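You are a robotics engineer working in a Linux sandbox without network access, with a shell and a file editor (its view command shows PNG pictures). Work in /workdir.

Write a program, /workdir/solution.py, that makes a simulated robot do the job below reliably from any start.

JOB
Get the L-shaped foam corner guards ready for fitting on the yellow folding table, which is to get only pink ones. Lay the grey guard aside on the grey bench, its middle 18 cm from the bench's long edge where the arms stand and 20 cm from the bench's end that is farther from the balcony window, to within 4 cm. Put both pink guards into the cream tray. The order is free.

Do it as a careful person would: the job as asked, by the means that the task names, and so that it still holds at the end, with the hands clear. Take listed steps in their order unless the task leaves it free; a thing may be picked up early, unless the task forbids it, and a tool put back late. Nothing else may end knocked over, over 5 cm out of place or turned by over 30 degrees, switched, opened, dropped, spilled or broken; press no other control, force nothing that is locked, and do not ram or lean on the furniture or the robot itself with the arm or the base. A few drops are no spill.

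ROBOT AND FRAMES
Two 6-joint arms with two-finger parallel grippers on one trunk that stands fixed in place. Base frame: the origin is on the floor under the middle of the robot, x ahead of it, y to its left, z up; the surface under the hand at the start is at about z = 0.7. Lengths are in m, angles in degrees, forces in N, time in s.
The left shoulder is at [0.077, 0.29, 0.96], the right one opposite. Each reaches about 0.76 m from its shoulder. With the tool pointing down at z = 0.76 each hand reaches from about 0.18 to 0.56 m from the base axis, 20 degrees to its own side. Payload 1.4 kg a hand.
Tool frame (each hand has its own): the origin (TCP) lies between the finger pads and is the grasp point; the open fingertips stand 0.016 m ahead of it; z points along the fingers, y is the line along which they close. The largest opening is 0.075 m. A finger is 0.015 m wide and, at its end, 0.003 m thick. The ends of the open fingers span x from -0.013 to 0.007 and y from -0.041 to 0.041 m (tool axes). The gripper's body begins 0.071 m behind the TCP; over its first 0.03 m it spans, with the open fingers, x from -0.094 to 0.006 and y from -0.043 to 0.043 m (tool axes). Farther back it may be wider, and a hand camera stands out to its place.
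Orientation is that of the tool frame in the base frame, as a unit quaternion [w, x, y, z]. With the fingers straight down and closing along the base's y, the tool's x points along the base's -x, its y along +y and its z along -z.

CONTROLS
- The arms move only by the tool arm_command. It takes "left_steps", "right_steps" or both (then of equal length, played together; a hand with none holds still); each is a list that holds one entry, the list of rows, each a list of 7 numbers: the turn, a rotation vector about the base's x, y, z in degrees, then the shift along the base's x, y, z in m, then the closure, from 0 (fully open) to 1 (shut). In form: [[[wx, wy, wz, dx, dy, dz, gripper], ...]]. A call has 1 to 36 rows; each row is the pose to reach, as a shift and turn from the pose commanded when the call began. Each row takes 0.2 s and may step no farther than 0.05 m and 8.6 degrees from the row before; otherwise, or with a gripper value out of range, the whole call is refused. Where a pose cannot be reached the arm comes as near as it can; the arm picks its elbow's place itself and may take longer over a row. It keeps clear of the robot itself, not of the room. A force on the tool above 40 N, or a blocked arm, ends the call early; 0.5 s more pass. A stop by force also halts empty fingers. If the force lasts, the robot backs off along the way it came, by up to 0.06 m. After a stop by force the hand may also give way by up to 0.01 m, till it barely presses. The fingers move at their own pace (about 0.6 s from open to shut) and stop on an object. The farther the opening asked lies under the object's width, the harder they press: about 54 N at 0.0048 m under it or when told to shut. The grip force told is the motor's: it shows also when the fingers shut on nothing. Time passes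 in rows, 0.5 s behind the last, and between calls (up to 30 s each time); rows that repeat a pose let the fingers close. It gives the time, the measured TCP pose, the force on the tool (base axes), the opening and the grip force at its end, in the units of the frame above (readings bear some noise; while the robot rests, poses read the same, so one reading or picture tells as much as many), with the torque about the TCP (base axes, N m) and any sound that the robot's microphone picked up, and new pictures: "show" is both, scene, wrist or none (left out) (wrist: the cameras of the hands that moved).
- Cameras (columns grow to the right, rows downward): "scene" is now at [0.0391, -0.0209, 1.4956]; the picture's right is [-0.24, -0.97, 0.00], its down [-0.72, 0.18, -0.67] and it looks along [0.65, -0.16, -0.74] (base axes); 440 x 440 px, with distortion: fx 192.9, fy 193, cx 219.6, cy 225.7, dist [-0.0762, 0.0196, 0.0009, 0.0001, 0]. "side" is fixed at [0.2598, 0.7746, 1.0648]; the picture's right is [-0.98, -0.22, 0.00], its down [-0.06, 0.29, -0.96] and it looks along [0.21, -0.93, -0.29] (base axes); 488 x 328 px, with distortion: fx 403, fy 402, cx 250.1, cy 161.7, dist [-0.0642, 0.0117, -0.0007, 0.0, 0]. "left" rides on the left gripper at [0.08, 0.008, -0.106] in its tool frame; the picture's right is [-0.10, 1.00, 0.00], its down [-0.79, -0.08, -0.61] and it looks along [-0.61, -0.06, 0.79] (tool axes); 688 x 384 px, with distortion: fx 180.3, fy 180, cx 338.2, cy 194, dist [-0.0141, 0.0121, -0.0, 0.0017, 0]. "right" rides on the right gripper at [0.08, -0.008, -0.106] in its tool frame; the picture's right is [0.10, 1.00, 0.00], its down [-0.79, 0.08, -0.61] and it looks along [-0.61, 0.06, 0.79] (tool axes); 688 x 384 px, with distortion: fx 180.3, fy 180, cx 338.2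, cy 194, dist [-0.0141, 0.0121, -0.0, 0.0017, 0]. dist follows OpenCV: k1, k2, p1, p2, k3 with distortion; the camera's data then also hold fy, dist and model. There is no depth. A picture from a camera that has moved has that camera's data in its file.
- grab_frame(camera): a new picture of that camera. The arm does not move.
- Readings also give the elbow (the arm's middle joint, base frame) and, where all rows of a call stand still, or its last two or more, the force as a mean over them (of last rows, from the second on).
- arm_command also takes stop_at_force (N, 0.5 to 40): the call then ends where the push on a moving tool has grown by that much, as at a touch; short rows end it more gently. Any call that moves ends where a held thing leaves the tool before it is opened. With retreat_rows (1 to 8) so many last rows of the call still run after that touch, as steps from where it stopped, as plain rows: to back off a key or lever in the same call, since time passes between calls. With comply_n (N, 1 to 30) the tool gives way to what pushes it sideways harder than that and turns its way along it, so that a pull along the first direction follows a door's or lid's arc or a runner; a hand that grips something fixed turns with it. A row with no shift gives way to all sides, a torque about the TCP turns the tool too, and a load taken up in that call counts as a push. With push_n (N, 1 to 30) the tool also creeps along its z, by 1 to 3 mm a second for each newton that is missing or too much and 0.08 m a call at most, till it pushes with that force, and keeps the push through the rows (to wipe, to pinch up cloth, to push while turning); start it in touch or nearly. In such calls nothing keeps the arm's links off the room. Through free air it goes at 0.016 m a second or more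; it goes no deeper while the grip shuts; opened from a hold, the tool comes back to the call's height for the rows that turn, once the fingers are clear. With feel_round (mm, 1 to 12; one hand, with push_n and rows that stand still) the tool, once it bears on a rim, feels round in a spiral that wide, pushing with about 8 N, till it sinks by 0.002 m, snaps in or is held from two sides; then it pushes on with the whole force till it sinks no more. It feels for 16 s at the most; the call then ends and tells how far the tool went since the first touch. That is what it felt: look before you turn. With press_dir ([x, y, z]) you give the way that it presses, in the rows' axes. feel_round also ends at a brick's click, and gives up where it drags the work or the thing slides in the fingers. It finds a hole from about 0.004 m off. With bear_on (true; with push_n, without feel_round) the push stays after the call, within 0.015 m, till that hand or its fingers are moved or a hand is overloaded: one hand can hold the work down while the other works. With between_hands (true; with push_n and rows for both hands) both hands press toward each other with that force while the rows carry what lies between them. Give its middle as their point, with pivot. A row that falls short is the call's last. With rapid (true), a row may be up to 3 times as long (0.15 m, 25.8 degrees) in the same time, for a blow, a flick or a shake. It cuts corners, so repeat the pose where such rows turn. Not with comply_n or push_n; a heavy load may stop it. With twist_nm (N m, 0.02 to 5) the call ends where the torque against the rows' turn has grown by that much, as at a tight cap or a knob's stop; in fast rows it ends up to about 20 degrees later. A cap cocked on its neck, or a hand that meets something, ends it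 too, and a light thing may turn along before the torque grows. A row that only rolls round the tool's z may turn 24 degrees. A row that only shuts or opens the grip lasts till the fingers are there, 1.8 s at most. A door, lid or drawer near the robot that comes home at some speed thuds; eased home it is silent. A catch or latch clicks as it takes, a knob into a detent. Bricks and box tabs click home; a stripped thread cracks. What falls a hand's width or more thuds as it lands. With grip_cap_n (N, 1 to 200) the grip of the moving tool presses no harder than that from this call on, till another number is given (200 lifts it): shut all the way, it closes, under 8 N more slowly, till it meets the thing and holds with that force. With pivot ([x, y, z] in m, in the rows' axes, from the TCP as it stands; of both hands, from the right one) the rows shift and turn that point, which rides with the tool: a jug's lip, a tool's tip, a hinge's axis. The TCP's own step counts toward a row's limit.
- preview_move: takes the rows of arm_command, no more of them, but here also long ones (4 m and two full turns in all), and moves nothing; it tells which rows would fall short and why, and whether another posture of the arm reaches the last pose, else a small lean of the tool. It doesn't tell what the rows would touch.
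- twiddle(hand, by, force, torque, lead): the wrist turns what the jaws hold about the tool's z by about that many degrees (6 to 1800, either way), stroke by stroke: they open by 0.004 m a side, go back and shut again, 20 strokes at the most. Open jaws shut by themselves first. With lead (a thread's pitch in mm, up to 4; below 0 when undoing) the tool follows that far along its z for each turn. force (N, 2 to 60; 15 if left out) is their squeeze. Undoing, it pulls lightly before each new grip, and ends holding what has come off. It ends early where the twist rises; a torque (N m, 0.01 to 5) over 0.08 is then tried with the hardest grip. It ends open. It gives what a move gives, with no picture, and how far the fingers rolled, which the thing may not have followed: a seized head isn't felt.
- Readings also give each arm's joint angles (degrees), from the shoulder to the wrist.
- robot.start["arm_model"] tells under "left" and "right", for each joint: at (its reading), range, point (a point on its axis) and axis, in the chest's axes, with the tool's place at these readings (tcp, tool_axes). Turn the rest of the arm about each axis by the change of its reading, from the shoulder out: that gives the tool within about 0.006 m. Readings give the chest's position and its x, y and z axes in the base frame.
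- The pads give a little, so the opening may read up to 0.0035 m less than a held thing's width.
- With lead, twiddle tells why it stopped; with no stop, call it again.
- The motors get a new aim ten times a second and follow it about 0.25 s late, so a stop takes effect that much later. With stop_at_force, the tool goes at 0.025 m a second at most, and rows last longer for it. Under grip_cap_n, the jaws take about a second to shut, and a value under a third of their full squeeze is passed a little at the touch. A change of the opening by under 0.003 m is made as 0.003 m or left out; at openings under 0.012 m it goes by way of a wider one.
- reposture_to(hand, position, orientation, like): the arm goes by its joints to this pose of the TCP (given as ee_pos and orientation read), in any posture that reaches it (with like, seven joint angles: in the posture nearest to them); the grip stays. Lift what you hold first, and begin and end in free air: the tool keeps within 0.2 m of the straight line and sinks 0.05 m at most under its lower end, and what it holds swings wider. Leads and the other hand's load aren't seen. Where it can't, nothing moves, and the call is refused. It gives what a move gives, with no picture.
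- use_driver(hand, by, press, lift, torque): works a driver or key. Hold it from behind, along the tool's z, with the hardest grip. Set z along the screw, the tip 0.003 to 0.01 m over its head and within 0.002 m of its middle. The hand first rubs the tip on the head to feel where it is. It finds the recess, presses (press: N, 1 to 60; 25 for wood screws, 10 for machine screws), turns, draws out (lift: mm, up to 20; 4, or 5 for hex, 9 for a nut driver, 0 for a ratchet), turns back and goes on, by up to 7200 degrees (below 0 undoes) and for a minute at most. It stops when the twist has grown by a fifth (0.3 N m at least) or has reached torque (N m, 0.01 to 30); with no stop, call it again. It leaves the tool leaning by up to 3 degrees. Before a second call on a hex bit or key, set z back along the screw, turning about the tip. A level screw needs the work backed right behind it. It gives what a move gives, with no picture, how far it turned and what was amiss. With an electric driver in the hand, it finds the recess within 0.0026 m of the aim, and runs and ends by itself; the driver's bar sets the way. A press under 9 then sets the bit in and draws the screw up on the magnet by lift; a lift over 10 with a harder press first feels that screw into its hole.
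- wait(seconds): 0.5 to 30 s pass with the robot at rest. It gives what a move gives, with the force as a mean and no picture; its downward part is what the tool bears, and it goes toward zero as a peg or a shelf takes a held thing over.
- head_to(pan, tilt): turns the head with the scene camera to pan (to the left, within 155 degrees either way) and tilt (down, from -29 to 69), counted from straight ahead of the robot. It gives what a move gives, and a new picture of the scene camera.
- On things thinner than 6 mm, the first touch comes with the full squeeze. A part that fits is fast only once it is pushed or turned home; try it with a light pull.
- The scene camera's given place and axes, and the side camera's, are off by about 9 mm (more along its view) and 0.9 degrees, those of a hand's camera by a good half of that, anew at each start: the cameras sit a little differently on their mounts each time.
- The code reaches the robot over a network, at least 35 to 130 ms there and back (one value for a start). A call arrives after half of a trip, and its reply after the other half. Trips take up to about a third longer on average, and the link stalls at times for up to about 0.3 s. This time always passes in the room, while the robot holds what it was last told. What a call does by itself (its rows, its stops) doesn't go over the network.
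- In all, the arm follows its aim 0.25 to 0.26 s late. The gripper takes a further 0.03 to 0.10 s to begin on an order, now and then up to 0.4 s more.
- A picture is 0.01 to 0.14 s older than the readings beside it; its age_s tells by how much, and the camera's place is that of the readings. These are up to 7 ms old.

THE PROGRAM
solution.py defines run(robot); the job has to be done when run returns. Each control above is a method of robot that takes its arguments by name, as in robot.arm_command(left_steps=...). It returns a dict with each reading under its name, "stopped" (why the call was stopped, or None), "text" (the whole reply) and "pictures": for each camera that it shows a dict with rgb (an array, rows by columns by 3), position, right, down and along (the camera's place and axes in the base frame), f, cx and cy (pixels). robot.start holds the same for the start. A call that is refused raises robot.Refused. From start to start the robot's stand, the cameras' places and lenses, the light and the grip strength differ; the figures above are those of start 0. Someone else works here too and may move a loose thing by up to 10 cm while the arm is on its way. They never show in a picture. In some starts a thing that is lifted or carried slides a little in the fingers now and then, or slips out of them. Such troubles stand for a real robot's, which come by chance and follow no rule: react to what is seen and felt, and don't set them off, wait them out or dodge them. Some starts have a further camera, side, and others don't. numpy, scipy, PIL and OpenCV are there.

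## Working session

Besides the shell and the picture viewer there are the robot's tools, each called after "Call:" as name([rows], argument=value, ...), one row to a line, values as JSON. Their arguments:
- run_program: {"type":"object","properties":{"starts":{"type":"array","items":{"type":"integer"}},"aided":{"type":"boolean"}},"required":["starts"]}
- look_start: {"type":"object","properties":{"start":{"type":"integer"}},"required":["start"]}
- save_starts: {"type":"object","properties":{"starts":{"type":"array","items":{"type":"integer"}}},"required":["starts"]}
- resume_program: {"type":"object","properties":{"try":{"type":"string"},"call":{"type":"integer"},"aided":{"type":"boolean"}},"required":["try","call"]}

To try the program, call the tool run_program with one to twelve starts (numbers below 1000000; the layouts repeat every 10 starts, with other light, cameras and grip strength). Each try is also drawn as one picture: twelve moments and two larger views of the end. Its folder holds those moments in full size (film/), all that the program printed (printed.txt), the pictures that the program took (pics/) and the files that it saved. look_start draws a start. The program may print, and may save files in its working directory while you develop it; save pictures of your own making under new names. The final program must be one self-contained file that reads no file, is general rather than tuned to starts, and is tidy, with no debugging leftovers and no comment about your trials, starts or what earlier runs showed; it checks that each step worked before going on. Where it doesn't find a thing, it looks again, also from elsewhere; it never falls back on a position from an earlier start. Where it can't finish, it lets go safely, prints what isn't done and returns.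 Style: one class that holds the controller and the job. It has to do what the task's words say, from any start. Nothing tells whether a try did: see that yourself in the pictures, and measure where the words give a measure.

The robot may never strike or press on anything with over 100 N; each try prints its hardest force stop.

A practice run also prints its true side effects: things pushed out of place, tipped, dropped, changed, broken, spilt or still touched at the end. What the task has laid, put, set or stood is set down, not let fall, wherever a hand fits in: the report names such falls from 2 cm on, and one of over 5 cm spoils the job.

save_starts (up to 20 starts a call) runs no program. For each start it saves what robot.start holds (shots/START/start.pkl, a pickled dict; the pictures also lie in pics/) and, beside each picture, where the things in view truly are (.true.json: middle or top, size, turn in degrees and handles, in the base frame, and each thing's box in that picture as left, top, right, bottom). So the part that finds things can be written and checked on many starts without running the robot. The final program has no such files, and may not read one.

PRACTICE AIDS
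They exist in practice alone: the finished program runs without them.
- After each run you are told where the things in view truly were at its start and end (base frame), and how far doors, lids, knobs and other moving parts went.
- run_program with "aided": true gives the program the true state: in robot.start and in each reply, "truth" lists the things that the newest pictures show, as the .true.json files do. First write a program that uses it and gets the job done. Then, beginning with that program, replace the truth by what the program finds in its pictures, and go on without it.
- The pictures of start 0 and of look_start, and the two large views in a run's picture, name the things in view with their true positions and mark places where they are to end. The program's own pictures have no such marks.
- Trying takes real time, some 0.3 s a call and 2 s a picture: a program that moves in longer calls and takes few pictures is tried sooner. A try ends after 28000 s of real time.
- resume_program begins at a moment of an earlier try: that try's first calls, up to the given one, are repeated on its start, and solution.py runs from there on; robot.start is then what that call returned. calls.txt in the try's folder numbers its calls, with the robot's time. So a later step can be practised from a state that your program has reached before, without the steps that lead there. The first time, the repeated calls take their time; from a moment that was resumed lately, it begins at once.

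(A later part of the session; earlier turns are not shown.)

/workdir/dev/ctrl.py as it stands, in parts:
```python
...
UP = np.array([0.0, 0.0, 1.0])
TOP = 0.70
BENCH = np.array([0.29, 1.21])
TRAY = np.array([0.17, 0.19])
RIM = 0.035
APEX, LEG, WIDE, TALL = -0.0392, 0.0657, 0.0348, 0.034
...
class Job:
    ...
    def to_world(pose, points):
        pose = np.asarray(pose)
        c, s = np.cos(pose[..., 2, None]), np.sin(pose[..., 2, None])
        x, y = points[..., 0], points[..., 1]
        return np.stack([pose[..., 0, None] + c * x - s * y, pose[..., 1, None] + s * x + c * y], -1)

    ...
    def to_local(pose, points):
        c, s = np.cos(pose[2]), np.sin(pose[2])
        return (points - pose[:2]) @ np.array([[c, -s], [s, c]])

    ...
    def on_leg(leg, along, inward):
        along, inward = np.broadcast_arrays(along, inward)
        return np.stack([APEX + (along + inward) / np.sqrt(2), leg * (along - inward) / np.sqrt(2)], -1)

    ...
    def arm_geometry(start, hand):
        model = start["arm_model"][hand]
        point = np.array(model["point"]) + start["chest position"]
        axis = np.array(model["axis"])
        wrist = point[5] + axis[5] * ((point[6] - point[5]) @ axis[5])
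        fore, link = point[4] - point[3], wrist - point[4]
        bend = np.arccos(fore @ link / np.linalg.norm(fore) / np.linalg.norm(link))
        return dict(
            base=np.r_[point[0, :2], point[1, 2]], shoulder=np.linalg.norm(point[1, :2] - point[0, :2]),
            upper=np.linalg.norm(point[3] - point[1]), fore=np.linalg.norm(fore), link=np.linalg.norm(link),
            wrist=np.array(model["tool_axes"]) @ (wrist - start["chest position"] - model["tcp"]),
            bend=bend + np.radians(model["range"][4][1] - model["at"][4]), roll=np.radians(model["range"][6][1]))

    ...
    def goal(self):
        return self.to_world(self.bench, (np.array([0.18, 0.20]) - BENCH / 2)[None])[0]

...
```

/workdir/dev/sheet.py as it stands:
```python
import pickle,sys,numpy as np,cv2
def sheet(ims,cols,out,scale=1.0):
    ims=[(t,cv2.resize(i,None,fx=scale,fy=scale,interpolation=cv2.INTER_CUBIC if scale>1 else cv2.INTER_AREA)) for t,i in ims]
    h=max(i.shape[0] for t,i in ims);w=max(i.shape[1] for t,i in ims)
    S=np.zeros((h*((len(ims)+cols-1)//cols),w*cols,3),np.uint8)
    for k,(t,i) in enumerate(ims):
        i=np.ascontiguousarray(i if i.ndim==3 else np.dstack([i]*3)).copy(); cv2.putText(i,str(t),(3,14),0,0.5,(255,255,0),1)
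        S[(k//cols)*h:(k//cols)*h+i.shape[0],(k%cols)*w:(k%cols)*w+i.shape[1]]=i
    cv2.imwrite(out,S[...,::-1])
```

View /workdir/view/a.png

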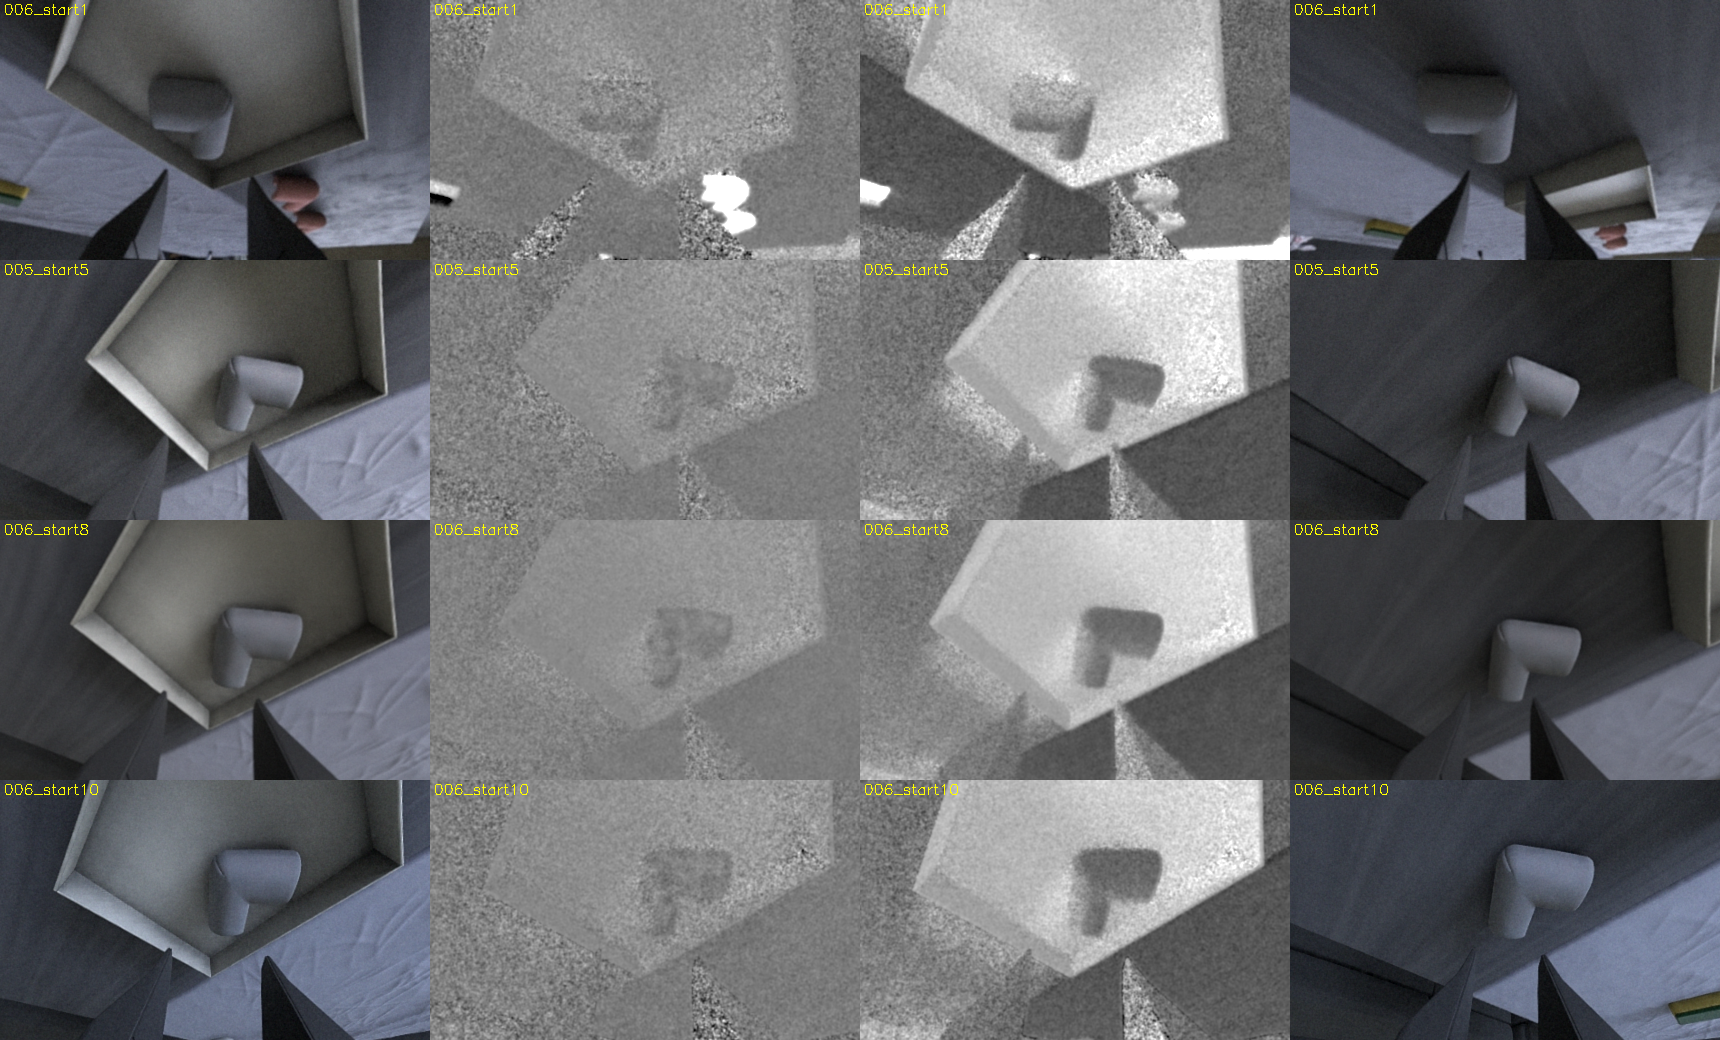

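View /workdir/view/b.png

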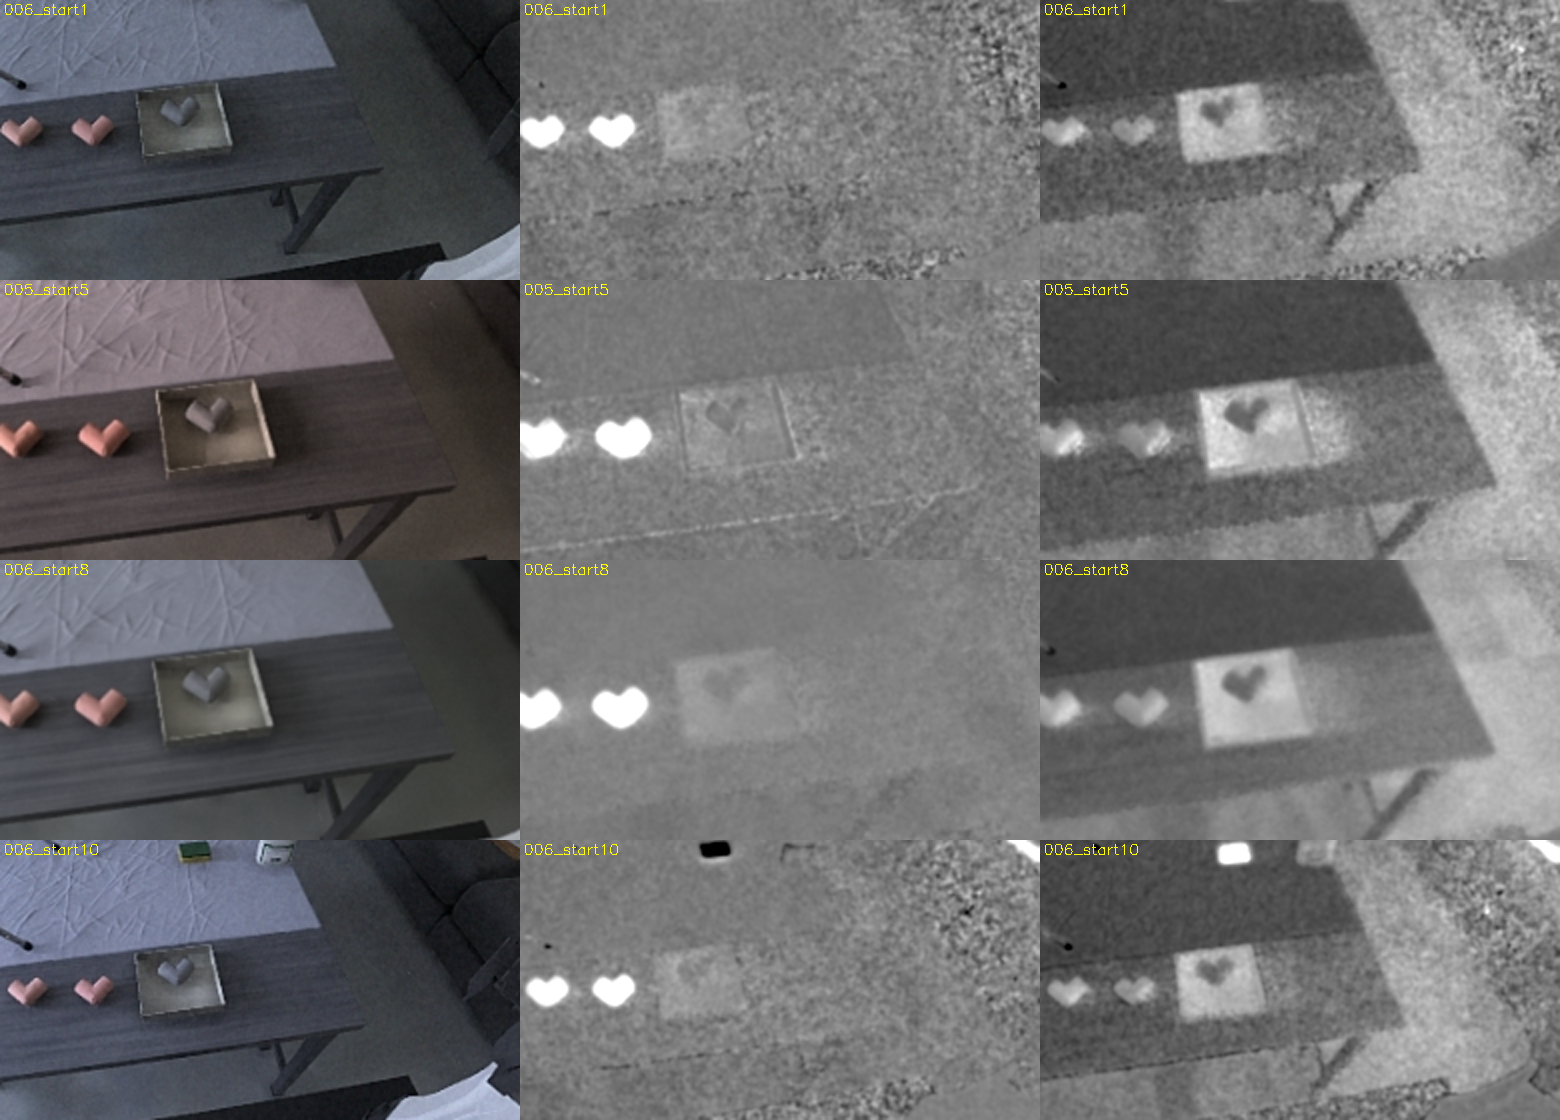

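```bash
cd /workdir; cat > dev/vis.py <<'EOF'
import cv2
import numpy as np
from scipy import ndimage
from scipy.optimize import least_squares
from scipy.spatial.transform import Rotation
from ctrl import *

SECTION = np.array([[34.8, 27.2], [27, 34], [17.2, 33.6], [9.3, 30.7], [2.8, 25.3], [0, 17], [1, 7.6], [7.5, 0.2], [17.2, 0], [22.4, 8]]) / 1000
LIGHT, RED, YELLOW = np.array([1, 1, 1]) / 3, np.array([1, -1, 0]), np.array([0, 1, -1])


class Vis(Job):
    @staticmethod
    def make_view(picture):
        lens = np.array([[picture["f"], 0, picture["cx"]], [0, picture.get("fy", picture["f"]), picture["cy"]], [0, 0, 1]])
        rgb = picture["rgb"].astype(np.float32) + 6
        rgb = cv2.undistort(rgb, lens, np.array(picture.get("dist", np.zeros(5)), float))
        seen = cv2.erode((rgb.min(2) > 5.9).astype(np.uint8), np.ones((5, 5)), borderValue=0).astype(np.float32)
        return dict(rgb=np.maximum(rgb, 6), seen=seen, lens=lens, eye=np.array(picture["position"], float), pivot=np.array(picture["position"], float),
                    axes=np.array([picture["right"], picture["down"], picture["along"]], float).T)

    @staticmethod
    def project(view, points):
        local = (points - view["eye"]) @ view["axes"]
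        return (local / np.maximum(local[..., 2:], 1e-3)) @ view["lens"][:2].T

    @staticmethod
    def sample(image, pixels):
        pixels = np.clip(pixels, -1e4, 1e4).astype(np.float32)
        return cv2.remap(image, pixels, None, cv2.INTER_LINEAR)

    @staticmethod
    def cast(view, points, height):
        eye = view["eye"]
        return eye[:2] + (points - eye)[:, :2] * ((height - eye[2]) / (points[:, 2:] - eye[2]))

    @classmethod
    def guard_shape(cls):
        inward, height = np.tile(SECTION, (2, 1)).T
        along = np.r_[np.maximum(SECTION[:, 0], 0.0097), np.full(len(SECTION), LEG)]
        return [np.c_[cls.on_leg(leg, along, inward), height] for leg in (1, -1)]

    @staticmethod
    def tray_shape():
        return [np.array([[x * TRAY[0] / 2, y * TRAY[1] / 2, z] for x in (-1, 1) for y in (-1, 1) for z in (0, RIM)])]

    @classmethod
    def stand(cls, pose, points):
        return np.c_[cls.to_world(pose, points), points[:, 2] + TOP]

    def silhouette(self, view, shape, pose, grow=0):
        mask = np.zeros(view["seen"].shape, np.uint8)
        for part in shape:
            corners = np.clip(self.project(view, self.stand(pose, part)), -5000, 5000)
            cv2.fillConvexPoly(mask, cv2.convexHull(np.int32(np.round(corners))), 1)
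        return cv2.dilate(mask, np.ones((2 * grow + 1,) * 2)) > 0

    def search(self, view, shape, feature, usable, frame, span, turns, floor, cell=0.003, band=0.012):
        height = TOP + TALL / 2
        radius = int((np.linalg.norm(shape[0][:, :2], axis=1).max() + 0.04) / cell)
        count = (np.asarray(span) / cell).astype(int)
        grid = np.stack(np.meshgrid(*[np.arange(-n - radius, n + radius + 1) * cell for n in count]), -1)
        pixels = self.project(view, np.dstack([self.to_world(frame, grid), np.full(grid.shape[:2], height)]))
        weight = self.sample(np.float32(usable * view["seen"]), pixels)
        value = self.sample(np.float32(feature), pixels)
        value -= np.sum(value * weight) / (weight.sum() + 1e-6)
        layers = weight, weight * value, weight * value ** 2
        best = -1.0, None
        for turn in turns:
            inner = np.zeros((2 * radius + 1,) * 2, np.uint8)
            for part in shape:
                shadow = self.to_local(frame, self.cast(view, self.stand(frame + [0, 0, turn], part), height))
                cv2.fillConvexPoly(inner, cv2.convexHull(np.int32((shadow / cell + radius) * 16)), 1, shift=4)
            inner = cv2.erode(inner, np.ones((2, 2))) if False else inner
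            ring = (cv2.distanceTransform(1 - inner, cv2.DIST_L2, 5) < band / cell) & (inner == 0)
            stats = []
            for region in (np.float32(inner), np.float32(ring)):
                share, first, second = [cv2.matchTemplate(layer, region / region.sum(), cv2.TM_CCORR) for layer in layers]
                mean = first / (share + 1e-4)
                stats.append((share, mean, np.maximum(second / (share + 1e-4) - mean ** 2, 0)))
            step = stats[0][1] - stats[1][1]
            score = step / np.sqrt(step ** 2 + 2 * (stats[0][2] + stats[1][2]) + floor ** 2)
            score *= np.clip(stats[0][0] / 0.6, 0, 1) * np.clip(stats[1][0] / 0.35, 0, 1)
            row, column = np.unravel_index(score.argmax(), score.shape)
            if score[row, column] > best[0]:
                spot = self.to_world(frame, (np.array([[column, row]]) - count) * cell)[0]
                best = float(score[row, column]), np.r_[spot, frame[2] + turn]
        return best

    def contour(self, view, shape, pose, spacing):
        shadows = [np.float32(self.cast(view, self.stand(pose, part), TOP)) for part in shape]
        points, tangents = [], []
        for index, part in enumerate(shape):
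            ring = cv2.convexHull(shadows[index], clockwise=False, returnPoints=False).ravel()
            loop = part[np.r_[ring, ring[0]]]
            lengths = np.linalg.norm(np.diff(loop, axis=0), axis=1) + 1e-9
            ends = np.cumsum(lengths)
            at = np.arange(spacing / 2, ends[-1], spacing)
            edge = np.searchsorted(ends, at)
            along = (loop[edge + 1] - loop[edge]) / lengths[edge, None]
            spots = loop[edge + 1] - along * (ends[edge] - at)[:, None]
            keep = np.ones(len(spots), bool)
            for other in shadows[:index] + shadows[index + 1:]:
                hull = cv2.convexHull(other)
                keep &= [cv2.pointPolygonTest(hull, tuple(map(float, p)), True) < -0.001 for p in self.cast(view, self.stand(pose, spots), TOP)]
            points.append(spots[keep])
            tangents.append(along[keep])
        return np.vstack(points), np.vstack(tangents)

    def edges(self, view, points, tangents, tint, shade, reach, usable):
        pixels = self.project(view, points)
        along = self.project(view, points + 1e-4 * tangents) - pixels
        along /= np.linalg.norm(along, axis=1, keepdims=True) + 1e-9
        normal = along[:, ::-1] * [-1, 1]
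        offsets = np.arange(-reach - 2, reach + 2.1, 0.5)
        line = pixels[:, None] + offsets[:, None] * normal[:, None]
        colours = np.mean([self.sample(view["rgb"], line + k * along[:, None]) for k in (-2, -1, 0, 1, 2)], 0)
        slope = -ndimage.gaussian_filter1d(colours, 1.6, axis=1, order=1, mode="nearest") * 2 / colours.mean(1, keepdims=True)
        strength = np.maximum((slope * np.asarray(tint)[..., None, :]).sum(-1), 0) + shade * np.abs(slope @ LIGHT)
        strength = strength * (self.sample(np.float32(usable * view["seen"]), line) > 0.99)
        peak = 4 + (strength * (1 - 0.5 * (offsets / (reach + 2)) ** 2))[:, 4:-4].argmax(1)
        before, top, after = (strength[np.arange(len(peak)), peak + k] for k in (-1, 0, 1))
        shift = np.clip(0.5 * (before - after) / (before - 2 * top + after - 1e-9), -1, 1)
        open_ = self.sample(np.float32(usable * view["seen"]), line[:, [len(offsets) // 2 - 4, len(offsets) // 2 + 4]]).min(1) > 0.99
        trust = np.clip(top / 0.06, 0, 1) * (top >= np.maximum(before, after)) * open_
        return pixels + (offsets[peak] + 0.5 * shift)[:, None] * normal, normal, trust, open_

    def fit(self, view, contour, placed, spread, tint, shade, usable=1, reaches=(8, 6, 4, 2), start=None):
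        state = np.zeros(len(spread)) if start is None else start / spread
        for reach in reaches:
            points, tangents = contour(state * spread)
            spots = placed(state * spread, points)
            found, normal, trust, open_ = self.edges(view, spots, (placed(state * spread, points + 1e-3 * tangents) - spots) * 1e3, tint, shade, reach, usable)

            def misses(state):
                return ((self.project(view, placed(state * spread, points)) - found) * normal).sum(1)

            for _ in range(4):
                miss = misses(state)
                slopes = np.stack([misses(state + 1e-3 * unit) - miss for unit in np.eye(len(state))], 1) * 1e3
                weight = trust / (1 + (miss / (0.25 * reach + 0.3)) ** 2) * min(1, 25 / max(open_.sum(), 1))
                state = state - np.linalg.solve(slopes.T @ (slopes * weight[:, None]) + np.eye(len(state)), slopes.T @ (weight * miss) + state)
        return state * spread, float(np.sum(trust * (np.abs(misses(state)) < 1.5)) / max(open_.sum(), 0.4 * len(points)))

    def refine(self, view, shape, pose, tint, shade, usable=1, tilt=1e-6, rise=1e-6, reaches=(8, 6, 4, 2), spacing=0.003):
        def placed(change, points):
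            spots = self.stand(pose + change[:3], points) + change[3] * UP
            return view["pivot"] + Rotation.from_rotvec([*change[4:], 0]).apply(spots - view["pivot"])

        change, quality = self.fit(view, lambda change: self.contour(view, shape, pose + change[:3], spacing), placed,
                                   np.array([0.03, 0.03, 0.3, rise, tilt, tilt]), tint, shade, usable, reaches)
        return quality, pose + change[:3], change[3:], placed, change

    @staticmethod
    def tone(view, mix, blur=0.8):
        return np.float32(np.log(cv2.GaussianBlur(view["rgb"], (0, 0), blur)) @ mix)

    def find_bench(self, view):
        cell, half = 0.004, 0.008
        ahead, across = np.arange(0.1, 1.0, cell), np.arange(-0.9, 0.45, cell)
        grid = np.stack(np.meshgrid(ahead, across, indexing="ij"), -1)
        yellow, light = self.tone(view, YELLOW), self.tone(view, LIGHT)
        wide, skip = int(round(BENCH[0] / cell)), 3

        def flat(image, turn, spots):
            pixels = self.project(view, np.dstack([self.to_world([0, 0, turn], spots), np.full(spots.shape[:2], TOP)]))
            return self.sample(image, pixels), self.sample(view["seen"], pixels) > 0.99

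        best = -np.inf, 0, 0
        for turn in np.radians(np.arange(-30, 30.1, 1)):
            tones, seen = flat(np.dstack([yellow, light]), turn, grid[:, across > -0.4][:, ::3])
            step = (tones[skip:] - tones[:-skip]) * (seen[skip:] & seen[:-skip])[..., None]
            near = np.clip(-step[..., 0], -0.06, 0.06).mean(1) / 0.06
            far = np.clip(step[..., 1], -0.3, 0.3).mean(1) / 0.3
            score = ndimage.maximum_filter1d(near, 7)[:-wide] + far[wide:]
            if score.max() > best[0]:
                best = score.max(), turn, score.argmax()
        score, turn, row = best
        row += skip // 2 + 1
        tones, seen = flat(yellow, turn, grid[row + 3:row + wide - 3])
        lanes = np.array([lane.mean(0) for lane in np.array_split(tones, 6)])
        steps = ndimage.correlate1d(lanes, np.r_[np.ones(6), 0, -np.ones(6)] / 6, axis=1, mode="nearest")
        steps = np.sort(steps, 0)[:3].mean(0) * (ndimage.minimum_filter1d(seen.min(0), 13))
        end = steps.argmax()
        corner = np.r_[self.to_world([0, 0, turn], np.array([[ahead[row], across[end]]]))[0], turn]
        return score, steps[end], corner

    def fit_bench(self, view, corner):
        run, span = np.arange(0.03, 0.8, 0.015), np.arange(0.02, BENCH[0] - 0.015, 0.008)
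        sides = [(np.c_[0 * run, run], [0, -1, 0], LIGHT + 0 * YELLOW), (np.c_[0 * run + BENCH[0], run], [0, 1, 0], -LIGHT), (np.c_[span, 0 * span], [1, 0, 0], -3 * YELLOW)]
        points = np.vstack([np.c_[line, np.zeros(len(line))] for line, _, _ in sides])
        tangents, tint = (np.vstack([np.tile(side[k], (len(side[0]), 1)) for side in sides]) for k in (1, 2))

        def placed(change, points):
            return self.stand(corner + change[:3], points * [1 + change[3], 1, 1] + change[4] * points[:, :1] * [0, 1, 0] + change[5] * points[:, :1] * points[:, 1:2] * [1, 0, 0])

        change, quality = self.fit(view, lambda _: (points, tangents), placed, np.array([0.03, 0.03, 0.1, 0.04, 0.03, 0.05]), tint, 0, reaches=(3, 2, 2))
        corner = corner + change[:3]
        return quality, np.r_[self.to_world(corner, BENCH[None] / 2)[0], corner[2]], change
EOF
cat > dev/data.py <<'EOF'
import sys,glob,pickle,time; sys.path.insert(0,'dev')
import numpy as np
np.set_printoptions(precision=3,suppress=True,linewidth=170)
class R: pass
def runs(pat='runs/00[56]_start*'):
    for d in sorted(glob.glob(pat),key=lambda s:(s.split('_')[0],int(s.split('start')[1]))):
        yield d,pickle.load(open(d+'/log.pkl','rb'))
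def truth(r):
    T={'pink':[]}
    for t in r['truth']:
        if 'yaw' not in t: continue
        c=t.get('centre') or t['top']; p=np.array([c[0],c[1],np.radians(t['yaw']+90)])
        k={'grey bench':'bench','guard tray':'tray','corner guard':'pink','spare corner guard':'grey'}.get(t['name'])
        if k=='pink': T[k].append(p)
        elif k: T[k]=p
    return T
def diff(a,b):
    d=a-b; return np.r_[d[:2]*1000,np.degrees(np.angle(np.exp(1j*d[2])))].round(1)
EOF
cat > dev/t8.py <<'EOF'
from data import *
from vis import *
from sheet import sheet
ims=[]
for d,L in runs():
    r=R(); r.start=L[0][1]; j=Vis(r)
    S=[r for t,r,a in L if t=='survey']
    for r in (S[0],S[-1]):
        t0=time.time(); T=truth(r); v=j.make_view(r['pictures']['scene'])
        s1,s2,corner=j.find_bench(v); q,bench,ch=j.fit_bench(v,corner); j.bench=bench; g=j.goal(); j.bench=T['bench']; g0=j.goal()
        red=j.tone(v,RED); 
        pix=j.project(v,j.stand(bench,np.c_[np.random.rand(500,2)*BENCH-BENCH/2,np.zeros(500)]))[None]; ref=np.median(j.sample(red,pix))
        pink=cv2.dilate(np.uint8(red-ref>0.1),np.ones((3,3)))>0
        st,tray=j.search(v,j.tray_shape(),j.tone(v,YELLOW),~pink,bench+[0,-0.1,0],[0.1,0.45],np.radians(np.arange(-90,90,6)),0.05,0.005,0.02)
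        qt,tray2,*_=j.refine(v,j.tray_shape(),tray,3*YELLOW,0.3,~pink,reaches=(3,2,2),spacing=0.01)
        e=diff(tray2,T['tray'])
        print(d[5:],f'{s1:.2f} {s2:.3f} q{q:.2f}',ch[3:],'goal err',((g-g0)*1000).round(),f'tray {st:.2f} {qt:.2f}',diff(tray,T['tray']),e,round(time.time()-t0,2))
EOF
cd dev; cd ..; PYTHONPATH=dev python3 dev/t8.py
```

```text
Traceback (most recent call last):
  File "/workdir/dev/t8.py", line 2, in <module>
    from vis import *
  File "/workdir/dev/vis.py", line 1, in <module>
    import cv2
ModuleNotFoundError: No module named 'cv2'
```

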